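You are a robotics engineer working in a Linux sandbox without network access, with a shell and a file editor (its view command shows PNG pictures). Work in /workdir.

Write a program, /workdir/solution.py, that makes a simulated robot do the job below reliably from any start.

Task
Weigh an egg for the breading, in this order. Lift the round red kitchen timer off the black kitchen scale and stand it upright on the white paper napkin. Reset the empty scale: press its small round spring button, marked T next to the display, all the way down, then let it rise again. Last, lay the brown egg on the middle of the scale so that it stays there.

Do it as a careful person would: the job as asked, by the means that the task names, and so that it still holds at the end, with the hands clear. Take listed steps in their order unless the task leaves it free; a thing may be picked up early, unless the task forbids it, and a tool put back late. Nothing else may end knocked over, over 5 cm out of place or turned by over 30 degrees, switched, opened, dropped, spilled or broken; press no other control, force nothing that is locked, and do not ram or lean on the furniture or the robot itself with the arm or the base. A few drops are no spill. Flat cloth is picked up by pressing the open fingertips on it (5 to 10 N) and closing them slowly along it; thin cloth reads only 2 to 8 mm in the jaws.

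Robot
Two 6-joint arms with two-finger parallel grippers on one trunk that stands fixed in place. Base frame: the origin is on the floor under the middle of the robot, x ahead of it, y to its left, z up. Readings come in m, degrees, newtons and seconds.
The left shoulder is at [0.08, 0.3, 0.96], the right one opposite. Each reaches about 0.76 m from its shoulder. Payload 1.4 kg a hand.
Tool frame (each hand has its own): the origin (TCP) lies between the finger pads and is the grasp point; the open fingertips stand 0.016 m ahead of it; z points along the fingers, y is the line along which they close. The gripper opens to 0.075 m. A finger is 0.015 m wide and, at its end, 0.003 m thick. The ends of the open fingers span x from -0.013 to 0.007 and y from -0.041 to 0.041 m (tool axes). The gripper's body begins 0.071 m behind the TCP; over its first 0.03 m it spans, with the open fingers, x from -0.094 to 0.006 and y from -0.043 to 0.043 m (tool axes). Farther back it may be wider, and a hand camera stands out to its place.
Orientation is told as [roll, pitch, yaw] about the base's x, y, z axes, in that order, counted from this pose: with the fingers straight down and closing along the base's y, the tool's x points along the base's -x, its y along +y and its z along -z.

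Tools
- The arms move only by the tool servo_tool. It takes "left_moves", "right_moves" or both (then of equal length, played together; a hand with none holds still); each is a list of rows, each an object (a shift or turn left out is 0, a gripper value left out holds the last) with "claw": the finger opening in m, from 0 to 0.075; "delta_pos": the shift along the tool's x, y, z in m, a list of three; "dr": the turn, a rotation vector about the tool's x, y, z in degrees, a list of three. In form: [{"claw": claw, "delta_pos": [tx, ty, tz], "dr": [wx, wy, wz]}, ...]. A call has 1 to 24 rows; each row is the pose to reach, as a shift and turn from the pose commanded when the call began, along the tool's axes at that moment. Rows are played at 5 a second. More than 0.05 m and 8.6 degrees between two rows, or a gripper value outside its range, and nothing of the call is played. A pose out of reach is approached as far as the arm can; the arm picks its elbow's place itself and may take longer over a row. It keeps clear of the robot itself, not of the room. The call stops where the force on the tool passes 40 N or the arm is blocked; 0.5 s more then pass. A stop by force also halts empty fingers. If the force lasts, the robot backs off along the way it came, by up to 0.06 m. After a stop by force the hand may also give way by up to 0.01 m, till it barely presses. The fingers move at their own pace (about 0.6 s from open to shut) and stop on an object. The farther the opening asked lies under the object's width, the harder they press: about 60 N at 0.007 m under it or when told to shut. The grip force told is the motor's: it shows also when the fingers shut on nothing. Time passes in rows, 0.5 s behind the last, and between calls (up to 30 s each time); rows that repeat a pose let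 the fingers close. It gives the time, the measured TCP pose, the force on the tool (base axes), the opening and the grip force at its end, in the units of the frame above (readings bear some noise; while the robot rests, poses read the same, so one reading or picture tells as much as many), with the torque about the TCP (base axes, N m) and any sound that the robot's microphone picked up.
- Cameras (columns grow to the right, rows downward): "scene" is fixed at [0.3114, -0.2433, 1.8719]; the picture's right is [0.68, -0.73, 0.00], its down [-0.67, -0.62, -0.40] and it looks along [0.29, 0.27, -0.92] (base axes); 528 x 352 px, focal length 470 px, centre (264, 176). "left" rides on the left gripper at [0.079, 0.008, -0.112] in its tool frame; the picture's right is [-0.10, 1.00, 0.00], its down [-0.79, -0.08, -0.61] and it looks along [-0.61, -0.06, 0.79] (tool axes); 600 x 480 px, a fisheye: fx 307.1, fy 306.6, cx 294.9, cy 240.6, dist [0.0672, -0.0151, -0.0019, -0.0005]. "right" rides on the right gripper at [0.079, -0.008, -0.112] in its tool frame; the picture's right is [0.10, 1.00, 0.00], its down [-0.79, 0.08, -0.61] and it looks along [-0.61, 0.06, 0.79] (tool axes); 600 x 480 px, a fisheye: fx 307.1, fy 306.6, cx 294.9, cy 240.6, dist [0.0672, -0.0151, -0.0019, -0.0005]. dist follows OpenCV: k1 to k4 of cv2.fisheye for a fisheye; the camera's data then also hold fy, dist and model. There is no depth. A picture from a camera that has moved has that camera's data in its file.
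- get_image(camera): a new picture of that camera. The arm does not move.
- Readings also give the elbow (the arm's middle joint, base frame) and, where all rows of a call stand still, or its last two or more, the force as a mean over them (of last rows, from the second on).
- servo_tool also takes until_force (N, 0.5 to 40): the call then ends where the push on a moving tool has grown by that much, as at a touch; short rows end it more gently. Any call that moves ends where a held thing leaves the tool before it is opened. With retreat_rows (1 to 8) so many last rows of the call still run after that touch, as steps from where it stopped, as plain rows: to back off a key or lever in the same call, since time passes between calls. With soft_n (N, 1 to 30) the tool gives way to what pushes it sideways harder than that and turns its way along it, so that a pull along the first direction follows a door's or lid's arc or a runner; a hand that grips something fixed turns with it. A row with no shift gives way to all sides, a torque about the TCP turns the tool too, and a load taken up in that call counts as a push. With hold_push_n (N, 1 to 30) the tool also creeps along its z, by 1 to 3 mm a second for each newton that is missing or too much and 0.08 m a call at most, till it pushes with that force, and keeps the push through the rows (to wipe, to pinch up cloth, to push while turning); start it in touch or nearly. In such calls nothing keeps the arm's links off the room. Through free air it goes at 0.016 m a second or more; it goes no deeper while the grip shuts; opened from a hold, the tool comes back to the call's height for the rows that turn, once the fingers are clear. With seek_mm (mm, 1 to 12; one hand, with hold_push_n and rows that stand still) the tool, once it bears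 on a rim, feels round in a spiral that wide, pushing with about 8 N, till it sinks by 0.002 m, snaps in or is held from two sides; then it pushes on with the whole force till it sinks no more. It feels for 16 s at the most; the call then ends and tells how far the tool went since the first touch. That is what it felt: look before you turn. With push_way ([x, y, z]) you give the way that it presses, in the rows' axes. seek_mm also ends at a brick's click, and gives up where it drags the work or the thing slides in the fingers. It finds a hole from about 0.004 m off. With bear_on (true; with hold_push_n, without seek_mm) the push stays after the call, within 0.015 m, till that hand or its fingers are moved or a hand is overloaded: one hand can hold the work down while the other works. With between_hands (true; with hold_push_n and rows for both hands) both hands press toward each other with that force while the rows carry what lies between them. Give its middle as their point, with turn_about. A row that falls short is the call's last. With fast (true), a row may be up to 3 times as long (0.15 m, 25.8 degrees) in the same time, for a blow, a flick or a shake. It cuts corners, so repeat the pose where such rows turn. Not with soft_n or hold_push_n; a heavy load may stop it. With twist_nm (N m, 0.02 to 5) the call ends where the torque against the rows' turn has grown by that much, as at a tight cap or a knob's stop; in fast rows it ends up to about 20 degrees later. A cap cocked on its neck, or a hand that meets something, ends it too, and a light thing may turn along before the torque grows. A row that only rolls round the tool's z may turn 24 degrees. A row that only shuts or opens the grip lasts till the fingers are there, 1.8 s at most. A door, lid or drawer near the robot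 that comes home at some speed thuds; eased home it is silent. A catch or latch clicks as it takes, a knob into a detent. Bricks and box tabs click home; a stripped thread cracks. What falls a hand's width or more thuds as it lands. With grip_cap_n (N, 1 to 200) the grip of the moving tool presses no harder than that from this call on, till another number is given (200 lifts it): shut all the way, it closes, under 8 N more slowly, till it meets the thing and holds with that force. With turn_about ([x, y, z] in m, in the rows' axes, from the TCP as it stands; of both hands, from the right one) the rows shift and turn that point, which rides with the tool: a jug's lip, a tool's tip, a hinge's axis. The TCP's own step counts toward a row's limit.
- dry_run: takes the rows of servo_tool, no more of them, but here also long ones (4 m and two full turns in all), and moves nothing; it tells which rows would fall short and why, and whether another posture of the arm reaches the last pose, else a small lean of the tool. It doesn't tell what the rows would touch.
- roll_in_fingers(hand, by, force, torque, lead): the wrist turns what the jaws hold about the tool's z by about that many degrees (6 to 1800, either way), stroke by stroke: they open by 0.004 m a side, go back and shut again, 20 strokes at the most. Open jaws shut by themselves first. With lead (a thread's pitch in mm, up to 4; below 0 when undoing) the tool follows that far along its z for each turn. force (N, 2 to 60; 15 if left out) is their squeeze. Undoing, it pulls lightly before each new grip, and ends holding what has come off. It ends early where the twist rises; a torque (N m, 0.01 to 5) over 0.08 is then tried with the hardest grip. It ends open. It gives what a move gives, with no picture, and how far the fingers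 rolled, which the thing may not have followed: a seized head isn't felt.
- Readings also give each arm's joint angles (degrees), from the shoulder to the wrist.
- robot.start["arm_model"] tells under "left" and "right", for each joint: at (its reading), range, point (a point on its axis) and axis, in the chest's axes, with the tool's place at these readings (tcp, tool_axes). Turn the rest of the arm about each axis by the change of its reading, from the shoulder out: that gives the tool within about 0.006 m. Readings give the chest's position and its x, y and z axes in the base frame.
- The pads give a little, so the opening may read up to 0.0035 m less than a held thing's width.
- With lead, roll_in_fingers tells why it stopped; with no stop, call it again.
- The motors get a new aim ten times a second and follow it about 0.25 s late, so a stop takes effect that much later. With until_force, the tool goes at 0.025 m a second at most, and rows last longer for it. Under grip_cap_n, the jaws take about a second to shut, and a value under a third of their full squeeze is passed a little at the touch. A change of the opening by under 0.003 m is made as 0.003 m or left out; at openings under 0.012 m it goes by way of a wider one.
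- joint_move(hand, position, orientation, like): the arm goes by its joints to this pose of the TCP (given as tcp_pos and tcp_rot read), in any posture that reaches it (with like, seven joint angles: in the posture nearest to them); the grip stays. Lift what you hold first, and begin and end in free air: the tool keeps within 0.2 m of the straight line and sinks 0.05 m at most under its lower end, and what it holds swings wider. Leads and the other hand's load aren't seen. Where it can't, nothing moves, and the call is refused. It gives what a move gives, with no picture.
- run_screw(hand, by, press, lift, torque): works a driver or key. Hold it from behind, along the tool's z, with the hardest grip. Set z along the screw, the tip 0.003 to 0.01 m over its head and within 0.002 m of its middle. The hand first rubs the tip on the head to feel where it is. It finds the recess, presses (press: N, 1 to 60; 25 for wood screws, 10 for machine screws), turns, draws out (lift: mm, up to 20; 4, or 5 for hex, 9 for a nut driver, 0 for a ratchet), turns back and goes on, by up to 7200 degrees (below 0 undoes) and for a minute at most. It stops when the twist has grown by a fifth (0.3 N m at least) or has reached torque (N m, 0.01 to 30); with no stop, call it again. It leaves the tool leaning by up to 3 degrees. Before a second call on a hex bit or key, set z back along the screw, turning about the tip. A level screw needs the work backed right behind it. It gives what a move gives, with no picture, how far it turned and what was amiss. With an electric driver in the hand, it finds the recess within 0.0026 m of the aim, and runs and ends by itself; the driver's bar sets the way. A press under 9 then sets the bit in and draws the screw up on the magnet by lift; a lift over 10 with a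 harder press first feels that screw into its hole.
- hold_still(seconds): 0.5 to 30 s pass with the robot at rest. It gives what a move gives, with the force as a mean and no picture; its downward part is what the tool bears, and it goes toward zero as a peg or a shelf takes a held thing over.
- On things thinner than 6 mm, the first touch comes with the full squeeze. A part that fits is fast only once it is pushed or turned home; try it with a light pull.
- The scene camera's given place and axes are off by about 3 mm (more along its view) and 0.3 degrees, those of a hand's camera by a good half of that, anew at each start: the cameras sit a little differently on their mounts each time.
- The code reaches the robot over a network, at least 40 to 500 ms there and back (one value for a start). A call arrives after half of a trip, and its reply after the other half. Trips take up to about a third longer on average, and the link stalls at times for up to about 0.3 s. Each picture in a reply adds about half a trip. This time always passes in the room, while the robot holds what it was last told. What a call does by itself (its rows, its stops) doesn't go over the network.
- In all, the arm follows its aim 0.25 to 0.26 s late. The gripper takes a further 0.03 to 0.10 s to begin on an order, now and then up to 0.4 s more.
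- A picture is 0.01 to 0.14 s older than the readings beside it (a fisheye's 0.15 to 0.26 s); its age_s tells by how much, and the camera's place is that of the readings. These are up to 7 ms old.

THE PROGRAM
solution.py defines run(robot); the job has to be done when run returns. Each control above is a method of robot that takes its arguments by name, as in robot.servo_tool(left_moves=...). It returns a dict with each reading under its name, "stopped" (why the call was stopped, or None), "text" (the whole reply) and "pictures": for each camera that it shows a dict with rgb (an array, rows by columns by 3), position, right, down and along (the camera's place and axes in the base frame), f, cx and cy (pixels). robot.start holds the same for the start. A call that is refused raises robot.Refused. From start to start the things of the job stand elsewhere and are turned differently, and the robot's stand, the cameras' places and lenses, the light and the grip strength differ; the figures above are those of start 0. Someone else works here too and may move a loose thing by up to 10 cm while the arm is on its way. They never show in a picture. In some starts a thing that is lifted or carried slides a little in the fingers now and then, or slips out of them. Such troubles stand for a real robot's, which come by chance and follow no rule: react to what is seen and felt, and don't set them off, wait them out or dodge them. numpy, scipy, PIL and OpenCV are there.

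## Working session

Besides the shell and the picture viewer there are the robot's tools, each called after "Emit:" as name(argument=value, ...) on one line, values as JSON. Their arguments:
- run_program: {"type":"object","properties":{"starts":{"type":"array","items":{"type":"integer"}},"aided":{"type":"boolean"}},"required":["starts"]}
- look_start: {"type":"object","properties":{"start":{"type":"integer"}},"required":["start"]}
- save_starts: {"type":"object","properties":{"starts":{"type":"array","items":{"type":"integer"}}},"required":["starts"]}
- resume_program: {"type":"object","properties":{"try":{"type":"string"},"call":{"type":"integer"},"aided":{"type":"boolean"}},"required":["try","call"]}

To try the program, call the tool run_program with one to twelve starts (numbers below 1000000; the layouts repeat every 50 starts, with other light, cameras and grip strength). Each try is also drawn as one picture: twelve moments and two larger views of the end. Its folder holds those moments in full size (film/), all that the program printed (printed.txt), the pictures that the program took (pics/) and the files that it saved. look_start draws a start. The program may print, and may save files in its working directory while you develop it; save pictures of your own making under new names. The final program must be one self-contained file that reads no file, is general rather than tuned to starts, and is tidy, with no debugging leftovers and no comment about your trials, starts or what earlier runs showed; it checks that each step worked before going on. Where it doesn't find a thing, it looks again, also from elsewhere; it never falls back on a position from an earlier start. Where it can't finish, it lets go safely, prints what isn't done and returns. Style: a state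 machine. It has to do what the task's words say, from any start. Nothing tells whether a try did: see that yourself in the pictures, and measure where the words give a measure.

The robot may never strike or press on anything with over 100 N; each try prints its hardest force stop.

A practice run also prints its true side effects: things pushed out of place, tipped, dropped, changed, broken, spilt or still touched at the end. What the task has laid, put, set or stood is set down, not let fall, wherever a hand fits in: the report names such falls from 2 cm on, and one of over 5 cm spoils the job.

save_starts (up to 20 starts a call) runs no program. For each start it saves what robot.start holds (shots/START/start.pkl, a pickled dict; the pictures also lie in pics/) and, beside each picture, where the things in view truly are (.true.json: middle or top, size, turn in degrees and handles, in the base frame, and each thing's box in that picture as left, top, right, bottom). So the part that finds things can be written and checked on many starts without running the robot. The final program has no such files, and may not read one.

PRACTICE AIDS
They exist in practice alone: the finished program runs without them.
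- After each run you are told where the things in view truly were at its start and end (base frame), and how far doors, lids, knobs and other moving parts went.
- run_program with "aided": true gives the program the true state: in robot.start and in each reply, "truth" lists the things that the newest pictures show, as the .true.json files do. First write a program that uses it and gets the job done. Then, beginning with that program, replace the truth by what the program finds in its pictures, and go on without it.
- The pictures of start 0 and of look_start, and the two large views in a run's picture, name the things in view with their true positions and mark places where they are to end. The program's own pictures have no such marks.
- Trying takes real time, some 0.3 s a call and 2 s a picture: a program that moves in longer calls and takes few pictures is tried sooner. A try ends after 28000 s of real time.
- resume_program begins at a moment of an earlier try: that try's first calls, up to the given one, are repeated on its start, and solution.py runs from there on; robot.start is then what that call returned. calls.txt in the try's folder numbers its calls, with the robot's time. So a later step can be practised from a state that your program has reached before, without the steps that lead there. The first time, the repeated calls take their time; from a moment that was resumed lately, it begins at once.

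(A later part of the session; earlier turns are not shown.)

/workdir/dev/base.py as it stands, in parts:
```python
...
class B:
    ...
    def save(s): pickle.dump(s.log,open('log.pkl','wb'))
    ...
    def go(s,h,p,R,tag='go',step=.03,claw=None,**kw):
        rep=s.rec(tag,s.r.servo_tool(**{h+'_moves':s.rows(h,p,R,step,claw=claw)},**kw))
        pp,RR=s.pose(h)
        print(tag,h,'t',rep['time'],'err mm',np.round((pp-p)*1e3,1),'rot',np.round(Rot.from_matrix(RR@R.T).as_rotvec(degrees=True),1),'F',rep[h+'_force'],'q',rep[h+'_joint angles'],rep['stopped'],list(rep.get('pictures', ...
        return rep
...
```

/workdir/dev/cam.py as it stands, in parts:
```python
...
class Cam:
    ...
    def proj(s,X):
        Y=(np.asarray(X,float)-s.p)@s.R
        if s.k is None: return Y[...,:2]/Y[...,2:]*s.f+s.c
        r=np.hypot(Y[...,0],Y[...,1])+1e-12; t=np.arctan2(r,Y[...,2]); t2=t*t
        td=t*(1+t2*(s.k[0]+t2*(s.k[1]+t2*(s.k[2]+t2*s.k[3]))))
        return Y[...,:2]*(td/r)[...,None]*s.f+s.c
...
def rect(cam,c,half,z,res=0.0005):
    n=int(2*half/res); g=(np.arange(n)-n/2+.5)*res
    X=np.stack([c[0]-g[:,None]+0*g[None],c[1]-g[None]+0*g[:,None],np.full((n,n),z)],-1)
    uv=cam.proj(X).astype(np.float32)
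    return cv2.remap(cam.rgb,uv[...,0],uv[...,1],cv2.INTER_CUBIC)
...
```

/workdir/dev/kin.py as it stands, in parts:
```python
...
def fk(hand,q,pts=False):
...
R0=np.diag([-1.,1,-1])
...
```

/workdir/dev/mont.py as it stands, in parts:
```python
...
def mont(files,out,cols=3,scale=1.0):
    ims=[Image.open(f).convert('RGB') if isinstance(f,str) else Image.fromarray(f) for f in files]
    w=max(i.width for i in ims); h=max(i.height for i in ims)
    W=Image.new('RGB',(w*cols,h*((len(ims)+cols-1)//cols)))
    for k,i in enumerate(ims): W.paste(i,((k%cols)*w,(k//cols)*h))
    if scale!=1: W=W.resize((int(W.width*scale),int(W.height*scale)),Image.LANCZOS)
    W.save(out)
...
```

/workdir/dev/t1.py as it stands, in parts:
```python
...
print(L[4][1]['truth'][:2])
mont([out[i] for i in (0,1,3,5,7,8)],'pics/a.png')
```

```bash
cd /workdir && cat > dev/t2.py <<'EOF'
import pickle,sys; sys.path.insert(0,'dev')
from kin import *
np.set_printoptions(linewidth=200,precision=1,suppress=True)
def ik2(hand,p,R,q0):
    idx=[0,1,3,4,5,6]
    def f(x):
        q=np.zeros(7); q[idx]=x; pp,RR=fk(hand,q)
        return np.r_[pp-p,0.2*Rot.from_matrix(RR@R.T).as_rotvec()]
    return least_squares(f,np.array(q0)[idx],x_scale=100).x
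D=pickle.load(open(sys.argv[1]+'/data.pkl','rb'))
qp=None
for i,(p,R,n,hold,r) in enumerate(D):
    if i not in list(range(0,30))+list(range(63,92)): continue
    pm=np.array(r['right_tcp_pos']); Rm=Rot.from_euler('xyz',r['right_tcp_rot'],degrees=True).as_matrix()@R0
    qc=ik2('right',p,R,r['right_joint angles']); qm=ik2('right',pm,Rm,r['right_joint angles'])
    if qp is not None: print(i,n,hold,'err',(pm-p)*1e3,'dqc',qc-qp,'lag',np.round(qc-qm,2).tolist(),'F',r['right_force'])
    qp=qc
EOF
python3 dev/t2.py runs/005_start0; python3 -c "
from PIL import Image,ImageOps
import glob
W=Image.new('RGB',(1800,720))
for i,s in enumerate((0,3)):
    W.paste(Image.open(sorted(glob.glob(f'runs/005_start{s}/pics/*_left.png'))[-1]).rotate(180).resize((900,720),Image.BICUBIC),(900*i,0))
W.save('pics/z.png')"
```

```text
1 10 0 err [-4.8 -1.2  1.2] dqc [  5.3  20.7 -17.4 -48.3   0.    0.6] lag [0.15, 0.92, -0.89, -0.33, 0.2, -0.11] F [-7.7, -1.1, -3.7]
2 2 0 err [-1.4 -0.8  3.7] dqc [ 0.  -0.5  9.8 -9.3  0.   0. ] lag [0.14, 0.54, -0.04, -0.29, 0.19, -0.11] F [1.6, -0.5, 2.2]
3 1 0 err [-1.3 -0.7  0.5] dqc [ 0.  -0.  -0.7  0.7  0.   0. ] lag [0.13, 0.49, -0.7, 0.41, 0.18, -0.12] F [-5.0, -0.8, -2.2]
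4 1 0 err [-1.2 -0.9  0.5] dqc [-0.  -0.  -0.7  0.7 -0.  -0. ] lag [0.16, 0.47, -0.68, 0.41, 0.2, -0.1] F [-3.7, -1.0, -2.5]
5 1 0 err [-0.8 -0.8  0.2] dqc [ 0.  -0.  -0.7  0.7  0.   0. ] lag [0.15, 0.46, -0.78, 0.62, 0.19, -0.1] F [-5.5, -0.7, -2.5]
6 1 0 err [-0.7 -0.8  0.4] dqc [-0.   0.  -0.7  0.7 -0.  -0. ] lag [0.15, 0.44, -0.71, 0.57, 0.19, -0.1] F [-5.2, -0.5, -3.1]
7 1 0 err [-0.5 -1.1  0.8] dqc [-0.   0.  -0.7  0.7  0.  -0. ] lag [0.19, 0.49, -0.74, 0.66, 0.22, -0.07] F [-4.4, 0.9, -2.7]
8 1 0 err [-0.5 -0.8  3.8] dqc [-0.  -0.   0.7 -0.7 -0.  -0. ] lag [0.15, 0.47, -0.03, -0.04, 0.19, -0.1] F [-0.4, -1.0, 1.2]
9 1 0 err [-0.2 -1.   5.2] dqc [-0.  -0.   0.7 -0.7 -0.  -0. ] lag [0.18, 0.48, 0.21, -0.19, 0.21, -0.08] F [1.5, -0.1, 1.7]
10 1 0 err [-0.3 -0.7  5.4] dqc [-0.   0.   0.7 -0.7 -0.  -0. ] lag [0.14, 0.43, 0.39, -0.42, 0.18, -0.11] F [0.5, -0.1, 2.9]
11 1 0 err [-0.7 -0.6  5.2] dqc [ 0.   0.   0.7 -0.7  0.   0. ] lag [0.12, 0.45, 0.37, -0.52, 0.17, -0.12] F [0.3, -1.2, 2.6]
12 1 0 err [-0.6 -0.7  5.3] dqc [-0.   0.   0.7 -0.7 -0.  -0. ] lag [0.14, 0.52, 0.24, -0.35, 0.18, -0.11] F [0.6, 0.2, 2.4]
13 1 0 err [-0.7 -0.9  5.2] dqc [ 0.   0.   0.6 -0.7  0.   0. ] lag [0.16, 0.47, 0.34, -0.51, 0.2, -0.09] F [0.4, 0.3, 1.6]
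14 1 0 err [-0.9 -1.1  5.2] dqc [-0.   0.   0.6 -0.7 -0.  -0. ] lag [0.19, 0.53, 0.25, -0.48, 0.22, -0.08] F [1.1, 0.3, 1.5]
15 1 0 err [-0.4 -1.1  5.8] dqc [-0.   0.   0.6 -0.7 -0.  -0. ] lag [0.19, 0.51, 0.36, -0.47, 0.22, -0.07] F [1.0, 0.0, 3.8]
16 1 0 err [-1.1 -0.9  5.3] dqc [-0.   0.1  0.6 -0.7 -0.  -0. ] lag [0.16, 0.59, 0.18, -0.48, 0.2, -0.1] F [-3.6, 0.5, 0.4]
17 1 0 err [-0.7 -0.9  6.1] dqc [-0.   0.1  0.6 -0.7  0.  -0. ] lag [0.16, 0.68, 0.13, -0.31, 0.2, -0.09] F [1.0, -0.4, 2.3]
18 1 0 err [-1.  -1.1  2.9] dqc [ 0.  -0.1 -0.6  0.7  0.   0. ] lag [0.18, 0.61, -0.45, 0.23, 0.22, -0.08] F [-4.3, -1.3, -0.9]
19 1 0 err [-1.2 -1.2  1.1] dqc [ 0.  -0.1 -0.6  0.7  0.   0. ] lag [0.2, 0.55, -0.71, 0.46, 0.22, -0.07] F [-4.6, 0.3, -1.1]
20 1 0 err [-0.9 -0.8  1.5] dqc [ 0.  -0.  -0.6  0.7  0.   0. ] lag [0.15, 0.48, -0.52, 0.34, 0.19, -0.11] F [-3.8, -0.3, -1.8]
21 1 0 err [-0.7 -1.5  1. ] dqc [ 0.  -0.  -0.6  0.7  0.   0. ] lag [0.24, 0.45, -0.58, 0.44, 0.26, -0.04] F [-7.3, 0.0, -3.1]
22 1 0 err [-1.2 -0.6  0.8] dqc [ 0.  -0.  -0.6  0.7 -0.   0. ] lag [0.12, 0.46, -0.6, 0.33, 0.17, -0.13] F [-6.5, -0.3, -2.8]
23 1 0 err [-0.9 -0.5  3.4] dqc [-0.   0.7 -1.   0.3 -0.  -0. ] lag [0.12, 0.73, -0.62, 0.49, 0.24, -0.05] F [-7.6, -1.5, -1.9]
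24 1 0 err [-0.7 -0.   2.9] dqc [-0.   0.7 -1.   0.3 -0.  -0. ] lag [0.07, 0.59, -0.48, 0.39, 0.2, -0.09] F [-2.0, 0.2, 0.4]
25 1 0 err [-1.5 -0.4  2.2] dqc [-0.   0.7 -1.1  0.3 -0.  -0. ] lag [0.1, 0.79, -0.94, 0.65, 0.23, -0.06] F [-5.1, -1.4, -1.5]
26 1 0 err [-1.4 -0.7  2.9] dqc [-0.   0.7 -1.1  0.4 -0.  -0. ] lag [0.13, 0.78, -0.77, 0.5, 0.18, -0.12] F [-7.1, 0.0, -2.1]
27 1 0 err [-1.4 -0.7  2.9] dqc [-0.   0.7 -1.1  0.4 -0.  -0. ] lag [0.12, 0.8, -0.82, 0.52, 0.17, -0.12] F [-6.8, -0.4, -2.4]
28 1 0 err [ 1.2 -0.3  2.8] dqc [ 0.  -0.7  1.1 -0.4  0.   0. ] lag [0.13, 0.14, 0.15, 0.21, 0.25, -0.05] F [2.8, 0.9, 1.8]
29 1 0 err [ 0.8 -0.6 -4. ] dqc [ 0.  -0.7  1.1 -0.4  0.   0. ] lag [0.16, -0.54, 0.11, 0.03, 0.27, -0.03] F [5.0, 0.0, 0.3]
63 2 0 err [-0.2 -1.2  7.7] dqc [ 6.1 -0.1  4.4 -4.8  1.1  1.1] lag [0.14, 0.79, 0.19, -0.27, 0.14, 0.26] F [3.2, 0.5, 2.1]
64 1 4 err [-0.6 -0.3  6.6] dqc [ 0.  0. -0.  0.  0.  0.] lag [0.07, 0.75, 0.06, -0.2, 0.26, 0.28] F [-0.7, -0.1, 1.3]
65 3 0 err [-1.4  3.1 -8.7] dqc [-0.9 -1.4 -2.2  6.   2.1  2.3] lag [-0.25, -0.71, -0.41, 0.12, 0.41, 0.2] F [-6.6, -1.0, -3.8]
66 2 0 err [-3.1  0.6  1.6] dqc [-5.5  6.5 -7.7 -1.1 -5.5 -5.7] lag [-0.18, 0.68, -0.62, -0.18, -0.37, -0.26] F [-3.0, -0.1, -0.7]
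67 7 0 err [ 1.1  1.9 -5.8] dqc [-4.8 -9.1 12.5 -3.1  0.7  0.7] lag [-0.19, -1.04, 0.66, -0.52, 0.1, 0.14] F [2.5, 0.0, -0.2]
68 1 4 err [ 1.   1.8 -5.5] dqc [0. 0. 0. 0. 0. 0.] lag [-0.18, -1.01, 0.69, -0.58, 0.11, 0.15] F [4.2, -0.4, 1.0]
69 2 0 err [-3.9 -1.2  0.8] dqc [ 0.4  4.5 -4.2 -5.6 -5.8 -4.6] lag [-0.03, 0.87, -0.98, -0.02, -0.61, -0.39] F [-8.5, 0.1, -2.2]
70 4 0 err [-0.5 -0.5  5.5] dqc [ 5.8 -0.2  2.8 -2.9 10.9  8.9] lag [0.11, 0.5, 0.28, -0.43, 0.27, 0.34] F [-1.6, -1.3, -0.9]
71 2 0 err [ 2.3  0.3 -2.7] dqc [ -7.8  -4.5   0.8   6.8 -10.5  -9.2] lag [-0.1, -0.46, -0.02, 0.61, -0.31, -0.4] F [5.6, -0.4, -0.9]
72 1 4 err [ 2.2 -0.2 -2.8] dqc [0. 0. 0. 0. 0. 0.] lag [-0.06, -0.44, -0.08, 0.65, -0.35, -0.43] F [4.4, 0.1, 1.4]
73 5 0 err [-1.2  2.1  4.6] dqc [ -0.2  16.4 -26.5  14.4   2.5   1.7] lag [-0.04, 0.96, -0.91, 0.6, 0.72, 0.43] F [-12.3, 0.0, -5.1]
74 4 0 err [-0.3 -1.7 -5.8] dqc [ 12.7 -12.4  22.2 -15.9  10.8  10. ] lag [0.27, -0.53, -0.05, -0.2, 0.41, 0.29] F [9.7, 1.7, 1.0]
75 5 0 err [ 0.8  1.9 -5.1] dqc [-4.8 -5.1  5.4 -0.4 -2.8 -2.4] lag [-0.2, -0.69, 0.15, -0.03, -0.08, -0.22] F [9.2, 1.3, 2.7]
76 1 4 err [ 0.8  1.2 -5.6] dqc [-0. -0.  0. -0. -0. -0.] lag [-0.13, -0.75, 0.19, -0.1, -0.09, -0.25] F [5.5, 1.9, 0.8]
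77 2 0 err [-1.6 -2.8  2.9] dqc [  2.4  10.1 -11.3   6.2  -3.2  -2.6] lag [0.19, 0.75, -0.64, 0.16, -0.31, -0.31] F [-6.8, -1.8, -1.1]
78 9 0 err [ 1.9  0.2 -2.8] dqc [  2.7 -18.2  19.2  -3.2   1.5   1.3] lag [0.07, -0.58, 0.19, 0.21, 0.15, 0.13] F [6.7, 0.6, 2.2]
79 4 0 err [0.1 0.4 6.3] dqc [-14.8   1.6   2.1  -6.2 -10.   -8.7] lag [-0.12, 0.62, 0.2, -0.07, -0.23, -0.12] F [-5.9, 0.0, -0.8]
80 1 4 err [ 0.  -0.4  5.5] dqc [-0.  0. -0.  0. -0. -0.] lag [-0.03, 0.56, 0.16, -0.06, -0.25, -0.11] F [-3.2, -0.5, 0.2]
81 3 0 err [-0.3 -1.   1.4] dqc [ 3.4 -0.6  1.5 -2.1  1.8  1.8] lag [0.17, -0.03, 0.5, -0.7, 0.17, 0.1] F [1.8, -1.0, 2.3]
82 2 0 err [-0.4 -0.5 -8.1] dqc [ 5.8 -1.4 -2.9  7.1  7.4  6.2] lag [0.16, -0.6, -0.63, 0.42, 0.41, 0.34] F [3.5, -0.8, -0.9]
83 3 0 err [ 0.8 -1.6 -4.4] dqc [ 2.7 -4.3  6.3 -4.4 -1.  -0.9] lag [0.13, -0.65, 0.19, -0.23, -0.28, -0.16] F [4.2, -0.1, 1.2]
84 1 4 err [ 0.8 -1.5 -4.5] dqc [-0.  0.  0. -0. -0. -0.] lag [0.15, -0.65, 0.17, -0.2, -0.16, -0.14] F [4.0, -0.1, 0.7]
85 4 0 err [-1.8  1.9  2.5] dqc [ -6.8  16.4 -19.9   4.   -0.5  -0.4] lag [-0.19, 0.93, -1.17, 0.9, 0.04, -0.13] F [-9.6, 0.3, -3.3]
86 11 0 err [ 0.7  0.1 -3.4] dqc [ 10.3 -10.4  18.6  -3.7   6.2   6.1] lag [0.04, -0.55, 0.16, -0.02, 0.19, 0.3] F [7.5, -0.1, 1.4]
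87 4 0 err [-1.2  1.5  3.7] dqc [-10.9  15.1 -23.9   9.   -5.2  -5.1] lag [-0.21, 0.63, -0.34, 0.1, -0.28, -0.46] F [-1.6, 1.1, 1.0]
88 1 4 err [-1.1  1.3  3.8] dqc [ 0. -0.  0. -0.  0.  0.] lag [-0.22, 0.6, -0.28, 0.07, -0.39, -0.47] F [-4.6, 1.4, -1.4]
89 4 0 err [ 0.9  1.5 -4. ] dqc [ -1.9 -10.5  14.6  -7.7  -4.2  -3.8] lag [-0.23, -0.75, 0.54, -0.48, -0.26, -0.25] F [4.9, 1.6, 1.8]
90 2 0 err [-2.2 -0.7  3.4] dqc [  4.5   6.2 -10.9   4.    1.5   1.3] lag [0.15, 0.93, -0.88, 0.46, 0.34, 0.26] F [-9.5, -0.5, -3.0]
91 6 0 err [ 1.2 -2.2 -3.8] dqc [ 1.5 -4.4 11.2 -2.2 -1.4 -1.6] lag [0.17, -0.69, 0.38, -0.22, -0.37, -0.32] F [3.6, -0.8, 0.7]
```

View /workdir/pics/z.png

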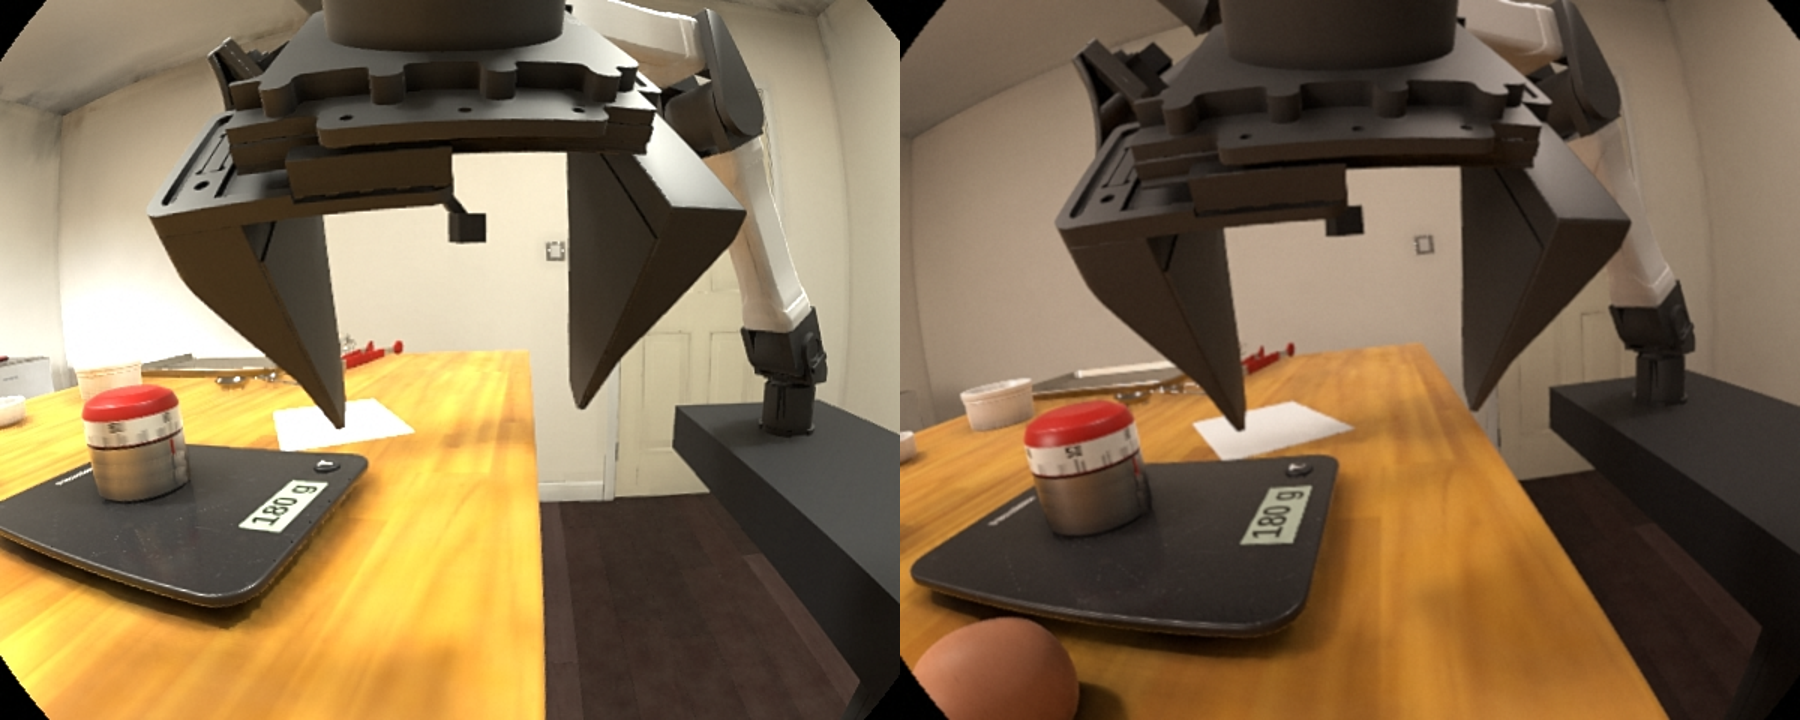

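```bash
cd /workdir && cat > dev/t3.py <<'EOF'
import pickle,sys; sys.path.insert(0,'dev')
from kin import *
np.set_printoptions(linewidth=200,precision=3,suppress=True)
idx=[0,1,3,4,5,6]
def F(x):
    q=np.zeros(7); q[idx]=x; return fk('right',q)
def ik2(p,R,q0):
    def f(x):
        pp,RR=F(x); return np.r_[pp-p,0.2*Rot.from_matrix(RR@R.T).as_rotvec()]
    return least_squares(f,np.array(q0)[idx],x_scale=100).x
def J(x):
    p,R=F(x); o=[]
    for j in range(6):
        y=x.copy(); y[j]+=.01; pp,RR=F(y); o.append(np.r_[pp-p,Rot.from_matrix(RR@R.T).as_rotvec()]/np.radians(.01))
    return np.array(o).T
for run in sys.argv[1:]:
    D=pickle.load(open(run+'/data.pkl','rb')); qp=None; lag=[];dq=[];tau=[];dd=[]
    for i,(p,R,n,hold,r) in enumerate(D):
        pm=np.array(r['right_tcp_pos']); Rm=Rot.from_euler('xyz',r['right_tcp_rot'],degrees=True).as_matrix()@R0
        qc=ik2(p,R,r['right_joint angles']); qm=ik2(pm,Rm,r['right_joint angles'])
        if qp is not None: lag.append(qc-qm); dq.append(qc-qp); tau.append(J(qm).T@np.r_[r['right_force'],r['right_ft_torque']]); dd.append(qm-np.array(r['right_joint angles'])[idx])
        qp=qc
    lag,dq,tau=map(np.array,(lag,dq,tau))
    print(run,'ik-vs-read',np.mean(dd,0),np.std(dd,0))
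    for j in range(6):
        a=lag[dq[:,j]>1.5,j]; b=lag[dq[:,j]<-1.5,j]
        k=np.polyfit(np.radians(lag[:,j]),tau[:,j],1)
        print(j,'d %.2f mid %.2f sd %.2f'%((a.mean()-b.mean())/2,(a.mean()+b.mean())/2,(a.std()+b.std())/2),'kp',k)
EOF
python3 dev/t3.py runs/005_start0 runs/005_start3; python3 -c "
import pickle
for s in (0,3,13,16):
    d=pickle.load(open(f'/workdir/shots/{s}/start.pkl','rb'))
    for h in ('left','right'): print(s,h,d[h+'_tcp_pos'],d[h+'_tcp_rot'],d[h+'_joint angles'],d[h+'_force'])
"
```

```text
runs/005_start0 ik-vs-read [ 0.006 -0.019  0.023 -0.012 -0.005  0.003] [0.036 0.042 0.068 0.061 0.046 0.033]
0 d 0.17 mid -0.01 sd 0.06 kp [-60.591   0.051]
1 d 0.70 mid 0.13 sd 0.20 kp [25.158  0.115]
2 d 0.51 mid -0.32 sd 0.27 kp [-159.748   -0.253]
3 d 0.37 mid 0.15 sd 0.28 kp [105.351   0.176]
4 d 0.35 mid 0.06 sd 0.14 kp [ 4.541 -0.   ]
5 d 0.29 mid -0.00 sd 0.10 kp [-10.56    0.004]
runs/005_start3 ik-vs-read [ 0.003 -0.003  0.009  0.015 -0.017  0.008] [0.035 0.045 0.077 0.075 0.053 0.047]
0 d 0.18 mid -0.05 sd 0.08 kp [-69.952  -0.097]
1 d 0.66 mid -0.06 sd 0.20 kp [29.138  0.105]
2 d 0.52 mid -0.20 sd 0.29 kp [-176.297   -0.261]
3 d 0.43 mid 0.10 sd 0.28 kp [111.681   0.021]
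4 d 0.31 mid -0.03 sd 0.17 kp [5.602 0.024]
5 d 0.28 mid 0.03 sd 0.14 kp [-10.571  -0.011]
0 left [0.3056, 0.3002, 0.8847] [-0.4, 0.0, 0.0] [-0.3, 8.0, 0.0, 118.3, 53.7, 89.6, -0.3] [-0.6, -0.6, -0.2]
0 right [0.3059, -0.3001, 0.8845] [-0.4, -0.1, 0.5] [0.3, 7.9, 0.0, 118.4, 53.6, 90.4, -0.3] [-0.2, 0.9, -0.5]
3 left [0.306, 0.2999, 1.0338] [0.4, -0.3, -0.6] [0.4, 4.7, 0.0, 87.3, 87.6, 90.4, -0.2] [-0.2, -0.1, 0.4]
3 right [0.2364, -0.4627, 1.0347] [-0.4, 0.0, -0.3] [-36.2, 1.3, 0.0, 90.8, 87.7, 90.4, -35.9] [0.3, 0.1, -0.5]
13 left [0.2997, 0.2462, 1.0337] [0.3, -0.5, 0.1] [10.9, 4.4, 0.0, 87.7, 87.5, 90.4, 11.0] [-0.7, 1.0, 0.5]
13 right [0.2381, -0.4617, 1.0345] [0.0, -0.5, 0.0] [-36.2, 1.3, 0.0, 90.7, 87.6, 89.7, -36.2] [-0.1, 0.6, -0.1]
16 left [0.2927, 0.3758, 1.0337] [-0.3, -0.3, -0.6] [-15.4, 4.1, 0.0, 88.1, 87.7, 89.7, -16.0] [-0.9, -0.5, 0.2]
16 right [0.2368, -0.4634, 1.0346] [-0.7, 0.0, -0.3] [-36.2, 1.3, 0.0, 90.8, 87.5, 90.5, -35.9] [-1.0, -0.8, -0.9]
```

```bash
cd /workdir && cat > dev/t4.py <<'EOF'
import pickle,sys,json; sys.path.insert(0,'dev')
from cam import *; from mont import mont
ims=[]
for s in range(20):
    d=pickle.load(open(f'shots/{s}/start.pkl','rb')); T={t['name']:t for t in json.load(open(f'shots/{s}/pics/000_scene.true.json'))['things']}
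    ims.append(rect(Cam(d['pictures']['scene']),T['kitchen scale']['centre'],.14,.918,.0005))
ref=cv2.cvtColor(ims[0],cv2.COLOR_RGB2HSV)
def feat(im):
    f=im.astype(np.float32); return cv2.GaussianBlur((f[...,0]-f[...,2]).clip(0,60)+f.mean(-1).clip(0,120)*.5,(0,0),2)
acc=[];sh=[]
mask=np.full(ims[0].shape[:2],255,np.uint8); mask[60:330,150:410]=0
for im in ims:
    W=np.eye(2,3,dtype=np.float32)
    _,W=cv2.findTransformECC(feat(ims[0]),feat(im),W,cv2.MOTION_AFFINE,(3,100,1e-5),mask)
    acc.append(cv2.warpAffine(im,W,im.shape[1::-1],flags=cv2.WARP_INVERSE_MAP|cv2.INTER_CUBIC)); sh.append(W)
sh=np.array(sh); print(sh.mean(0)); c=sh@[280,280,1]-280; print(np.round(c*.5,1))
A=np.median(acc,0).astype(np.uint8); A=cv2.warpAffine(A,sh.mean(0),A.shape[1::-1]); A=cv2.resize(A,None,fx=2,fy=2,interpolation=cv2.INTER_CUBIC)
cv2.imwrite('pics/avg.png',A[...,::-1])
g=A.astype(float).mean(-1); n=len(g); co=-(np.arange(n)-n/2+.5)*.25
def edges(v):
    d=np.abs(np.gradient(v)); i=[k for k in range(5,len(d)-5) if d[k]==d[k-5:k+6].max() and d[k]>2]; return [(round(co[k],1),round(d[k],1)) for k in i]
print('x',edges(g[:,445:455].mean(1))); print('y',edges(g[865:872].mean(0)))
mont(ims[:12],'pics/a.png',4,.7)
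EOF
python3 dev/t4.py
```

```text
[[ 9.8777616e-01 -9.6234186e-03  7.9162002e+00]
 [ 2.6458290e-03  9.9556732e-01 -4.5846758e+00]]
[[ -0.   -0. ]
 [ -2.2  -2. ]
 [  2.3  -3. ]
 [  0.4  -5.1]
 [ -6.4   6.7]
 [  1.8   1.2]
 [  0.6  -6.1]
 [  3.1  -2.8]
 [  5.7   5.3]
 [  3.   -1.2]
 [  2.9  -3.3]
 [ -2.3  -6.8]
 [ -1.7  -4.2]
 [  3.    2.1]
 [ -3.4   2.5]
 [  5.6 -13.6]
 [ -0.2  -8.7]
 [  1.1  -6.5]
 [ -2.8   0.6]
 [  7.2  -6. ]]
x [(np.float64(136.9), np.float64(2.4)), (np.float64(108.9), np.float64(4.8)), (np.float64(52.6), np.float64(2.7)), (np.float64(-75.4), np.float64(12.8)), (np.float64(-89.1), np.float64(2.4)), (np.float64(-93.4), np.float64(2.5)), (np.float64(-99.4), np.float64(15.6)), (np.float64(-110.9), np.float64(3.9)), (np.float64(-136.9), np.float64(35.0))]
y [(np.float64(138.1), np.float64(39.0)), (np.float64(85.1), np.float64(7.4)), (np.float64(31.9), np.float64(12.4)), (np.float64(23.1), np.float64(4.2)), (np.float64(20.4), np.float64(3.6)), (np.float64(12.6), np.float64(4.8)), (np.float64(7.4), np.float64(4.1)), (np.float64(0.9), np.float64(2.5)), (np.float64(0.4), np.float64(2.5)), (np.float64(-1.9), np.float64(3.5)), (np.float64(-28.9), np.float64(11.4)), (np.float64(-83.9), np.float64(5.4)), (np.float64(-138.4), np.float64(50.8))]
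```

View /workdir/pics/avg.png

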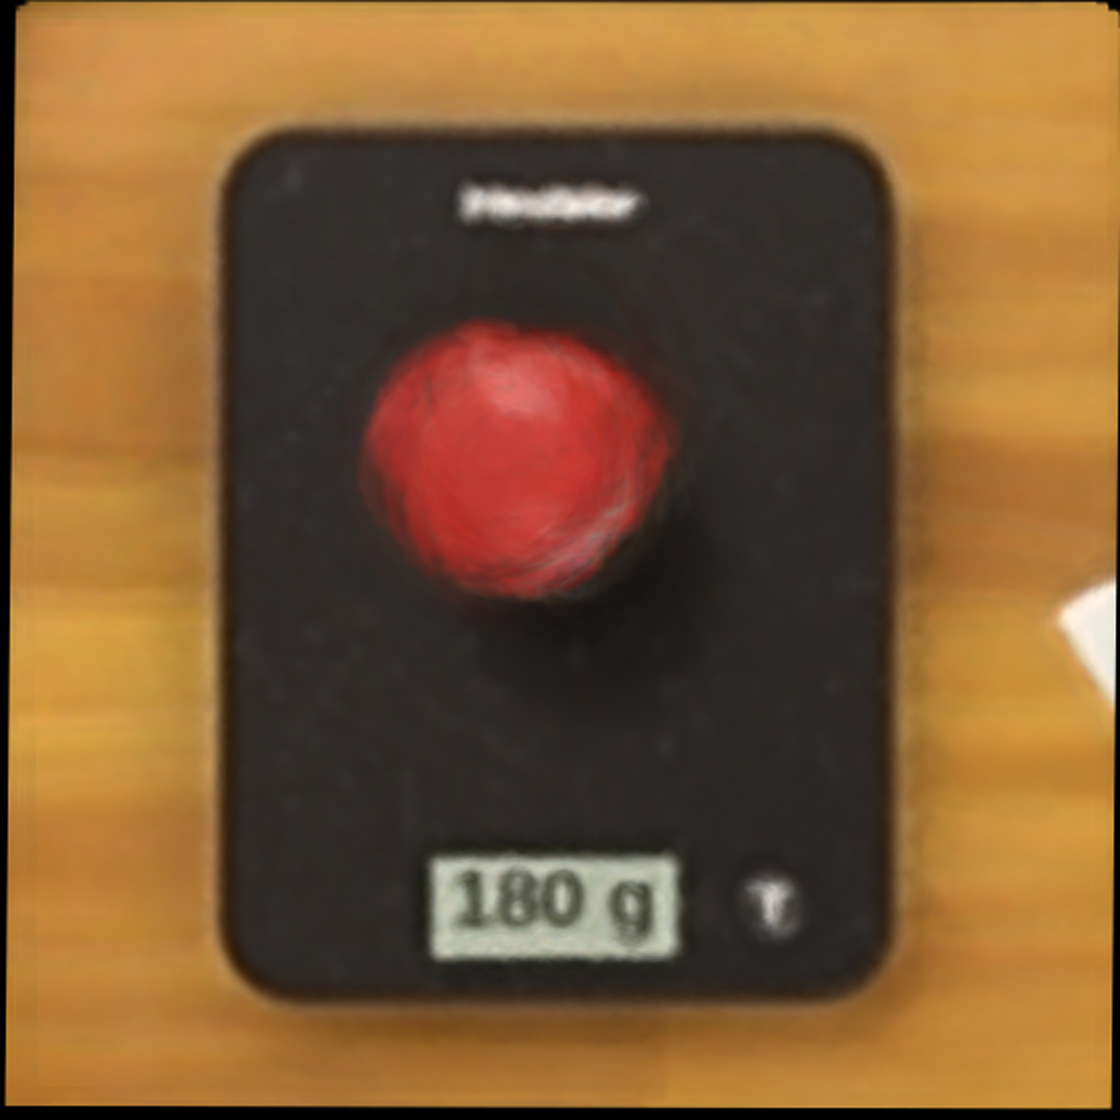

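```bash
cd /workdir && cat > dev/t5.py <<'EOF'
import pickle,sys,json; sys.path.insert(0,'dev')
from cam import *; from mont import mont
L=pickle.load(open('runs/003_start0/log.pkl','rb'))
R0=np.diag([-1.,1,-1]); outs=[]
for k in (-2,):
  r=L[k-1][1]; p=L[k][1]['pictures']['left']; c=Cam(p)
  P=np.array(r['left_tcp_pos']); R=Rot.from_euler('xyz',r['left_tcp_rot'],degrees=True).as_matrix()@R0
  print((c.p-P)@R, R.T@c.R)
  for y in (-.0375,.0375):
    xs=np.arange(-.08,.03,.00015); zs=np.arange(-.08,.03,.00015)
    X=np.stack([xs[None]+0*zs[:,None],np.full((len(zs),len(xs)),y),zs[:,None]+0*xs[None]],-1)
    uv=c.proj(X@R.T+P).astype(np.float32); im=cv2.remap(c.rgb,uv[...,0],uv[...,1],cv2.INTER_CUBIC)
    im=((im/255.)**.6*255).astype(np.uint8)
    for v in np.arange(-.08,.03,.01):
        i=int((v+.08)/.00015+.5); col=(255,0,0) if abs(v)<1e-6 else (0,160,255)
        im[i,::3]=col; im[::3,i]=col
    outs.append(im)
mont(outs,'pics/a.png',2)
EOF
python3 dev/t5.py
```

```text
[ 0.07877469  0.00786389 -0.11227269] [[-9.85774114e-02 -7.87747685e-01 -6.08059272e-01]
 [ 9.95129186e-01 -7.84213767e-02 -5.97326656e-02]
 [-6.30576139e-04 -6.10985820e-01  7.91641289e-01]]
```

View /workdir/pics/a.png

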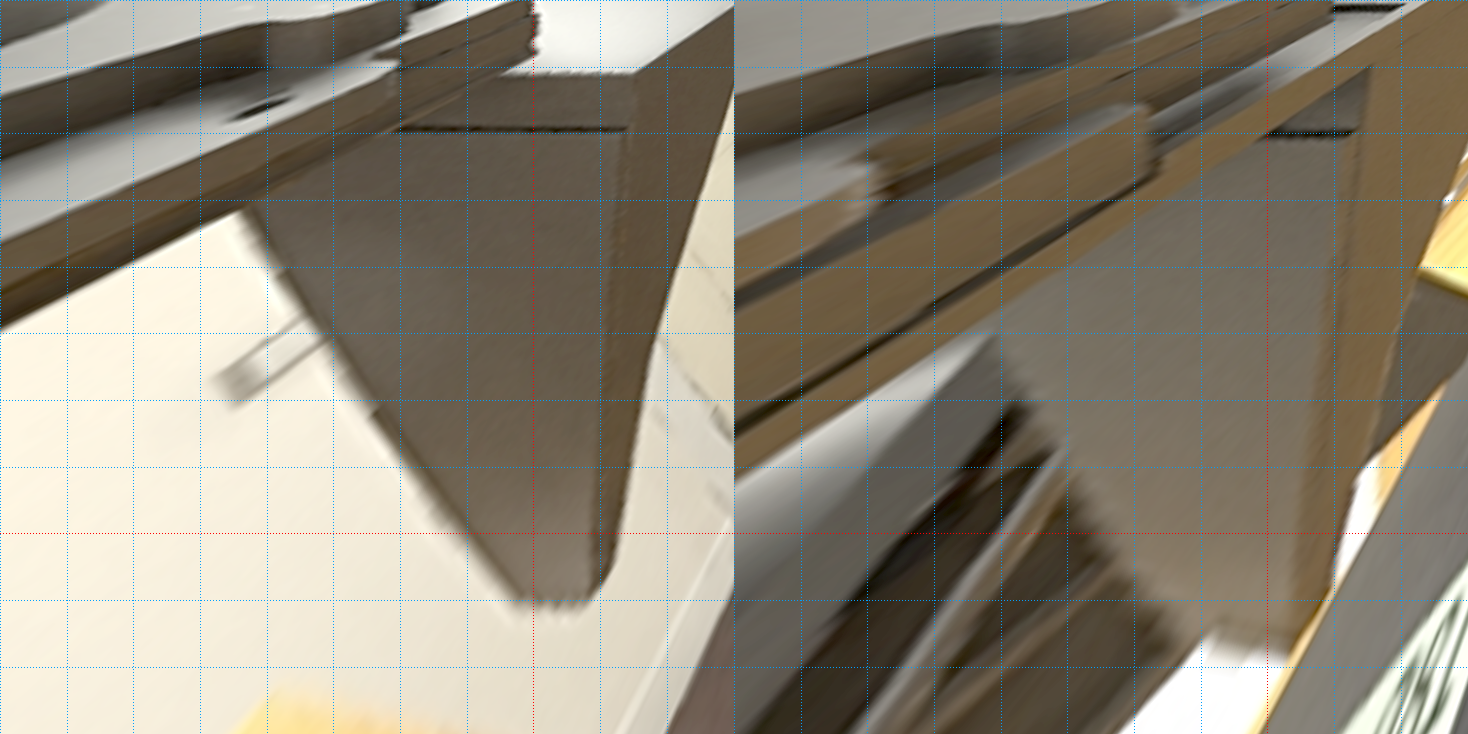

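```bash
mkdir -p /workdir/dev/parts && cd /workdir && cat > dev/parts/motion.py <<'EOF'
# ---------------------------------------------------------------------------------------------------- arms

class Trouble(Exception):
    """A step did not go as planned."""


def turn(axis, angle):
    return Rotation.from_euler(axis, angle).as_matrix()


def level(heading):
    return np.array([np.cos(heading), np.sin(heading), 0.0])


def attitude(heading, tilt):
    """Tool axes with the fingers leaning forward by tilt along heading, closing level."""
    return turn('z', heading) @ turn('y', -tilt) @ FINGERS_DOWN


def wrap(angle, period=2 * np.pi):
    return (angle + period / 2) % period - period / 2


class Link:
    """Passes calls on to the robot and keeps the newest readings."""

    def __init__(self, robot):
        self.robot = robot
        self.readings = robot.start

    def call(self, control, **args):
        reply = getattr(self.robot, control)(**args)
        if 'left_tcp_pos' in reply:
            self.readings = reply
        return reply


class Arm:
    """One arm in the frame of its own readings: kinematics, and moves that lead each joint by its friction lag."""

    LAG = np.radians([0.17, 0.68, 0.52, 0.40, 0.33, 0.29])

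    def __init__(self, link, side):
        self.link, self.side = link, side
        model = link.robot.start['arm_model'][side]
        chest = np.array(link.robot.start['chest position'])
        point, roll_axis = np.array(model['point']) + chest, np.array(model['axis'][6])
        wrist = point[6] + roll_axis * ((point[5] - point[6]) @ roll_axis)
        self.base = np.r_[point[0][:2], point[1][2]]
        self.offset = norm(point[1] - self.base)
        self.upper, self.fore, self.short = norm(point[3] - point[1]), norm(point[4] - point[3]), norm(wrist - point[4])
        self.wrist_to_tcp = np.array(model['tool_axes']) @ (np.array(model['tcp']) + chest - wrist)
        self.aim = self.joints(*self.read_pose())
        self.lag_middle = np.zeros(6)

    def read(self, name):
        return self.link.readings[f'{self.side}_{name}']

    def read_pose(self):
        axes = Rotation.from_euler('xyz', self.read('tcp_rot'), degrees=True).as_matrix() @ FINGERS_DOWN
        return np.array(self.read('tcp_pos'), float), axes

    def bearing(self, point):
        return np.arctan2(point[1] - self.base[1], point[0] - self.base[0])

    def distance(self, point):
        return norm(point[:2] - self.base[:2])

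    def joints(self, pos, axes):
        """Swing, shoulder, elbow bend, wrist pitch, wrist yaw and roll for a pose; out of reach, the bend is 0."""
        wrist = pos - axes @ self.wrist_to_tcp
        swing = self.bearing(wrist)
        pitch, yaw, roll = Rotation.from_matrix(turn('z', -swing) @ axes @ FINGERS_DOWN).as_euler('YXZ')
        out = self.distance(wrist) - self.offset + self.short * np.sin(pitch)
        up = wrist[2] - self.base[2] + self.short * np.cos(pitch)
        cosine = (out ** 2 + up ** 2 - self.upper ** 2 - self.fore ** 2) / (2 * self.upper * self.fore)
        bend = np.arccos(np.clip(cosine, -1, 1))
        shoulder = np.arctan2(out, up) - np.arctan2(self.fore * np.sin(bend), self.upper + self.fore * np.cos(bend))
        return np.array([swing, shoulder, bend, np.pi + pitch - shoulder - bend, yaw, roll])

    def pose_at(self, joints):
        swing, yaw, roll = joints[[0, 4, 5]]
        leans, lengths = np.cumsum(joints[1:4]), np.array([self.upper, self.fore, self.short])
        wrist = self.base + level(swing) * (self.offset + lengths @ np.sin(leans)) + UP * (lengths @ np.cos(leans))
        axes = turn('z', swing) @ turn('YXZ', [leans[2] - np.pi, yaw, roll]) @ FINGERS_DOWN
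        return wrist + axes @ self.wrist_to_tcp, axes

    def reaches(self, pos, axes, least_bend=20):
        _, _, bend, pitch, yaw, roll = np.degrees(self.joints(pos, axes))
        return least_bend <= bend < 150 and -68 < pitch < 97 and abs(yaw) < 75 and abs(roll) < 100

    def least_tilt(self, pos, least_bend=20):
        """The smallest forward lean of the fingers with which the arm gets to pos."""
        for tilt in np.radians(np.arange(0, 75, 1.0)):
            if self.reaches(pos, attitude(self.bearing(pos), tilt), least_bend):
                break
        return tilt

    def rows_to(self, pos, axes, step):
        """Joint aims along the straight line to a pose, easing in and out."""
        start, start_axes = self.read_pose()
        spin = Rotation.from_matrix(axes @ start_axes.T).as_rotvec()
        count = int(np.ceil(max(norm(pos - start) / step, norm(spin) / np.radians(5), 1)))
        shares = np.linspace(0, 1, count + 1)[1:]
        if count > 2:
            shares = np.r_[0.4 / count, (np.arange(1, count) + 0.1) / count - 0.1 / count * np.linspace(0, 1, count - 1),
                           1 - 0.3 / count, 1]
        joints = self.joints(start, start_axes)
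        lag, aims = self.aim - joints, []
        for share in shares:
            goal = self.joints(start + share * (pos - start), Rotation.from_rotvec(share * spin).as_matrix() @ start_axes)
            way = np.sign(goal - joints)
            missing = np.maximum(way * (self.lag_middle - lag) + self.LAG, 0)
            lag = lag + way * missing * np.minimum(1, np.abs(goal - joints) / (0.15 * self.LAG))
            joints = goal
            aims.append(joints + lag)
            aims[-1][2] = max(aims[-1][2], np.radians(3))
        return aims

    def play(self, aims, **grip):
        """Sends joint aims as tool rows; grip may give claw and grip_cap_n."""
        claw = {'claw': float(grip.pop('claw'))} if 'claw' in grip else {}
        for first in range(0, len(aims), 24):
            origin, origin_axes = self.pose_at(self.aim)
            rows = []
            for self.aim in aims[first:first + 24]:
                pos, axes = self.pose_at(self.aim)
                rows.append({'delta_pos': ((pos - origin) @ origin_axes).tolist(),
                             'dr': Rotation.from_matrix(origin_axes.T @ axes).as_rotvec(degrees=True).tolist(), **claw})
            reply = self.link.call('servo_tool', **{f'{self.side}_moves': rows}, **grip)
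            if reply['stopped']:
                self.aim = self.joints(*self.read_pose())
                raise Trouble(f'the {self.side} arm was stopped: {reply["stopped"]}')
        return reply

    def move(self, pos, axes, step=0.025, **grip):
        """A move through free air; it also learns where the middle of each joint's lag lies under the present load."""
        before = self.joints(*self.read_pose())
        reply = self.play(self.rows_to(pos, axes, step), **grip)
        after = self.joints(*self.read_pose())
        lag, travel = self.aim - after, after - before
        seen = lag - np.sign(travel) * self.LAG - self.lag_middle
        self.lag_middle += np.where(np.abs(travel) > self.LAG, 0.35 * seen, 0)
        return reply
EOF
cat > dev/parts/head0.py <<'EOF'
import cv2, pickle
import numpy as np
from numpy.linalg import norm
from scipy.spatial.transform import Rotation
UP = np.array([0.0, 0.0, 1.0])
FINGERS_DOWN = np.diag([-1.0, 1.0, -1.0])
EOF
cat > dev/parts/collect.py <<'EOF'
def run(robot):
    link=Link(robot); A={s:Arm(link,s) for s in ('left','right')}; log=[('start',None,dict(robot.start))]; TR={}
    def upd(r):
        for t in r.get('truth',[]): TR[t['name']]=t
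    upd(robot.start)
    def pic(c,tag):
        r=link.call('get_image',camera=c); upd(r); log.append((tag,{k:v for k,v in link.readings.items() if k not in('pictures','truth')},dict(r)))
    def go(a,p,R,tag,tol=None,**kw):
        for i in range(3 if tol else 1):
            r=a.move(p,R,**kw); upd(r); q,Q=a.read_pose()
            print(tag,a.side,r['time'],np.round((q-p)*1e3,1),np.round(Rotation.from_matrix(Q@R.T).as_rotvec(degrees=True),1),'bend %.0f'%np.degrees(a.aim[2]),a.read('opening'),[l for l in r['text'].split('\n') if 'heard' in l])
            if tol and norm(q-p)<tol: break
    def claw(a,c,**kw):
        r=a.play([a.aim],claw=c,**kw); upd(r); print('claw',c,a.read('opening'),a.read('gripper_force'),a.read('tcp_pos'))
    def C(n): return np.array(TR[n]['centre'])
    def park(a):
        h=np.radians(45)*np.sign(a.base[1]); p=a.base+level(h)*.26; p[2]=1.04; go(a,p,attitude(h,.15),'park')
    def lower(a,p,R,depth):
        for d in np.arange(.003,depth,.003):
            tgt=p-d*UP; q0=a.joints(tgt+.003*UP,R); q1=a.joints(tgt,R)
            if d<.004: r=a.play(a.rows_to(tgt,R,.003))
            else: r=a.play([a.aim+q1-q0])
            upd(r); q=a.read_pose()[0]; print('  low',np.round((q-tgt)*1e3,1),q[2],a.read('force'),TR['egg']['centre'],TR['kitchen timer']['centre'],TR['kitchen scale tare button']['now'],[l for l in r['text'].split('\n') if 'heard' in l])
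            if q[2]-tgt[2]>(.004 if depth<.03 else .02): break
    try:
        for a in A.values():
            p,R=a.read_pose()
            if p[2]<1.0: p[2]=1.03; go(a,p,R,'up')
            park(a)
        pic('scene','survey')
        a=A['right']; S=C('kitchen scale')
        p=np.array([.42,-.33,.99]); go(a,p,attitude(0,.3),'cal'); pic('right','cal')
        for k,(back,up) in enumerate([(.11,.09),(.06,.065),(.055,.012),(0,0)]):
            while True:
                T=C('kitchen timer'); G=T+.004*UP; h=a.bearing(G); t=a.least_tilt(G+.014*UP); R=attitude(h,t)
                go(a,G-back*level(h)+up*UP,R if k else attitude(h,t-.2),'timer%d'%k,tol=.003 if k>1 else None,step=.025 if k<2 else .012); pic('right','timer%d'%k)
                if norm(C('kitchen timer')-T)<.008 or k==3: break
                print('MOVED',k,C('kitchen timer')); go(a,a.read_pose()[0]*[1,1,0]+1.01*UP-.02*level(h),R,'back')
                if k==2:
                    G=C('kitchen timer'); go(a,G-.06*level(a.bearing(G))+.065*UP,R,'back')
        print('tilt',np.degrees(t)); claw(a,0,grip_cap_n=30); pic('right','timer_grip')
        go(a,G+.014*UP,R,'lift',tol=.003,step=.008); pic('right','timer_lift'); print(TR['kitchen timer'])
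        P=C('paper napkin'); P[2]=G[2]-.017; R=attitude(a.bearing(P),t)
        go(a,P+.031*UP,R,'carry',step=.02); pic('right','timer_over'); pic('scene','timer_over')
        go(a,P+.007*UP,R,'down',step=.01); lower(a,P+.007*UP,R,.025); pic('right','timer_down'); print(TR['kitchen timer'])
        claw(a,.075); go(a,a.read_pose()[0]-.06*level(a.bearing(P))+.012*UP,R,'back',step=.012); pic('right','timer_left'); print(TR['kitchen timer'])
        go(a,P-.1*level(a.bearing(P))+.09*UP,attitude(a.bearing(P),.4),'away'); pic('right','timer_away')
        K=np.array(TR['kitchen scale tare button']['handles'][0]); h=a.bearing(K); t=max(a.least_tilt(K+.05*UP),.35); R=attitude(h,t); G=K-R@[.005,0,.016]
        go(a,G+.06*UP-.03*level(h),R,'b0',claw=0); pic('right','button0')
        go(a,G+.025*UP,R,'b1'); pic('right','button1')
        go(a,G+.008*UP,R,'b2',tol=.002,step=.008); pic('right','button2')
        lower(a,G+.008*UP,R,.04); pic('right','button3')
        go(a,G+.04*UP-.02*level(h),R,'b4'); pic('right','button4'); park(a); pic('scene','tared')
        a=A['left']; Q=np.array(TR['kitchen scale pan']['top'])+.022*UP; t=a.least_tilt(Q+.012*UP)
        if t>np.radians(54): print('TOO FAR'); Q=Q-.025*level(a.bearing(Q)); t=a.least_tilt(Q+.012*UP)
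        for k,(back,up) in enumerate([(.09,.12),(.04,.06),(.035,.02),(0,0)]):
            while True:
                E=C('egg'); ey=np.radians(TR['egg']['yaw'])
                hs=[x for x in np.radians(np.arange(-60,61,5)) if a.reaches(E+.03*UP,attitude(x,t))]
                h=min(hs,key=lambda x:abs(wrap(x-ey,np.pi))); R=attitude(h,t); G=E+.002*UP
                if k==0: go(a,G-back*level(a.bearing(E))+up*UP,attitude(a.bearing(E),.35),'egg0',claw=.075)
                else: go(a,G-back*level(h)+up*UP,R,'egg%d'%k,tol=.003 if k>1 else None,step=.025 if k<2 else .01,claw=.066)
                pic('left','egg%d'%k)
                if norm(C('egg')-E)<.008 or k==3: break
                print('MOVED',k,C('egg')); go(a,a.read_pose()[0]*[1,1,0]+1.0*UP,R,'back')
        print('egg tilt',np.degrees(t),'off',np.degrees(wrap(h-ey,np.pi)),TR['egg']); claw(a,0,grip_cap_n=8); pic('left','egg_grip'); print(TR['egg'])
        go(a,G+.03*UP,R,'lift',tol=.004,step=.008); pic('left','egg_lift'); R=attitude(a.bearing(Q),t); print(TR['egg'])
        go(a,Q+.013*UP-.04*level(a.bearing(Q)),R,'carry',step=.02); pic('left','egg_near')
        go(a,Q+.008*UP,R,'carry',step=.012,tol=.003); pic('left','egg_over'); lower(a,Q+.008*UP,R,.025); pic('left','egg_down'); print(TR['egg'])
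        claw(a,a.read('opening')+.006); print(TR['egg']); claw(a,.07); print(TR['egg']); pic('left','egg_free')
        go(a,a.read_pose()[0]-.05*level(a.bearing(Q))+.04*UP,R,'back',step=.012); pic('left','egg_left'); print(TR['egg'])
        park(a); pic('scene','end')
    finally: pickle.dump(log,open('log.pkl','wb'))
EOF
cat dev/parts/head0.py dev/parts/motion.py dev/parts/collect.py > solution.py
python3 - <<'EOF'
import pickle,types,numpy as np
import solution as S
r=types.SimpleNamespace(start=pickle.load(open('shots/3/start.pkl','rb')))
L=S.Link(r)
for s in('left','right'):
    a=S.Arm(L,s); print(a.base,a.offset,a.upper,a.fore,a.short,a.wrist_to_tcp,np.degrees(a.aim),a.read('joint angles'))
    p,R=a.pose_at(a.aim); print(p-a.read_pose()[0],np.abs(R-a.read_pose()[1]).max())
for r_ in (.5,.54,.58,.6,.626,.652,.67,.693,.71):
    p=a.base+[r_,0,-.008]; print(r_,[round(np.degrees(a.least_tilt(p,b))) for b in (25,20,14,8)])
EOF
```

```text
[0.06   0.2998 0.9599] 0.020000249998437525 0.2640016856006793 0.2522146902938051 0.07399047916815382 [ 4.40542304e-02 -3.24372057e-05  1.66309263e-01] [ -0.29339302   4.74645312  73.51155024 101.43986042   0.3983889
  -0.30661018] [0.4, 4.7, 0.0, 87.3, 87.6, 90.4, -0.2]
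[0. 0. 0.] 2.220446049250313e-16
[ 0.06   -0.3002  0.9599] 0.020041955992367636 0.26397003617835113 0.25222710005072807 0.07406452327877246 [4.40297707e-02 2.76824797e-05 1.66266943e-01] [-36.24455321   1.3039062   76.97826558 101.48302489  -0.32383327
  35.94521676] [-36.2, 1.3, 0.0, 90.8, 87.7, 90.4, -35.9]
[ 1.11022302e-16 -5.55111512e-17  0.00000000e+00] 3.3306690738754696e-16
0.5 [19, 18, 17, 16]
0.54 [27, 26, 25, 25]
0.58 [36, 35, 34, 33]
0.6 [40, 39, 38, 38]
0.626 [46, 45, 44, 43]
0.652 [52, 51, 50, 49]
0.67 [56, 55, 54, 53]
0.693 [62, 61, 60, 59]
0.71 [67, 66, 64, 64]
```

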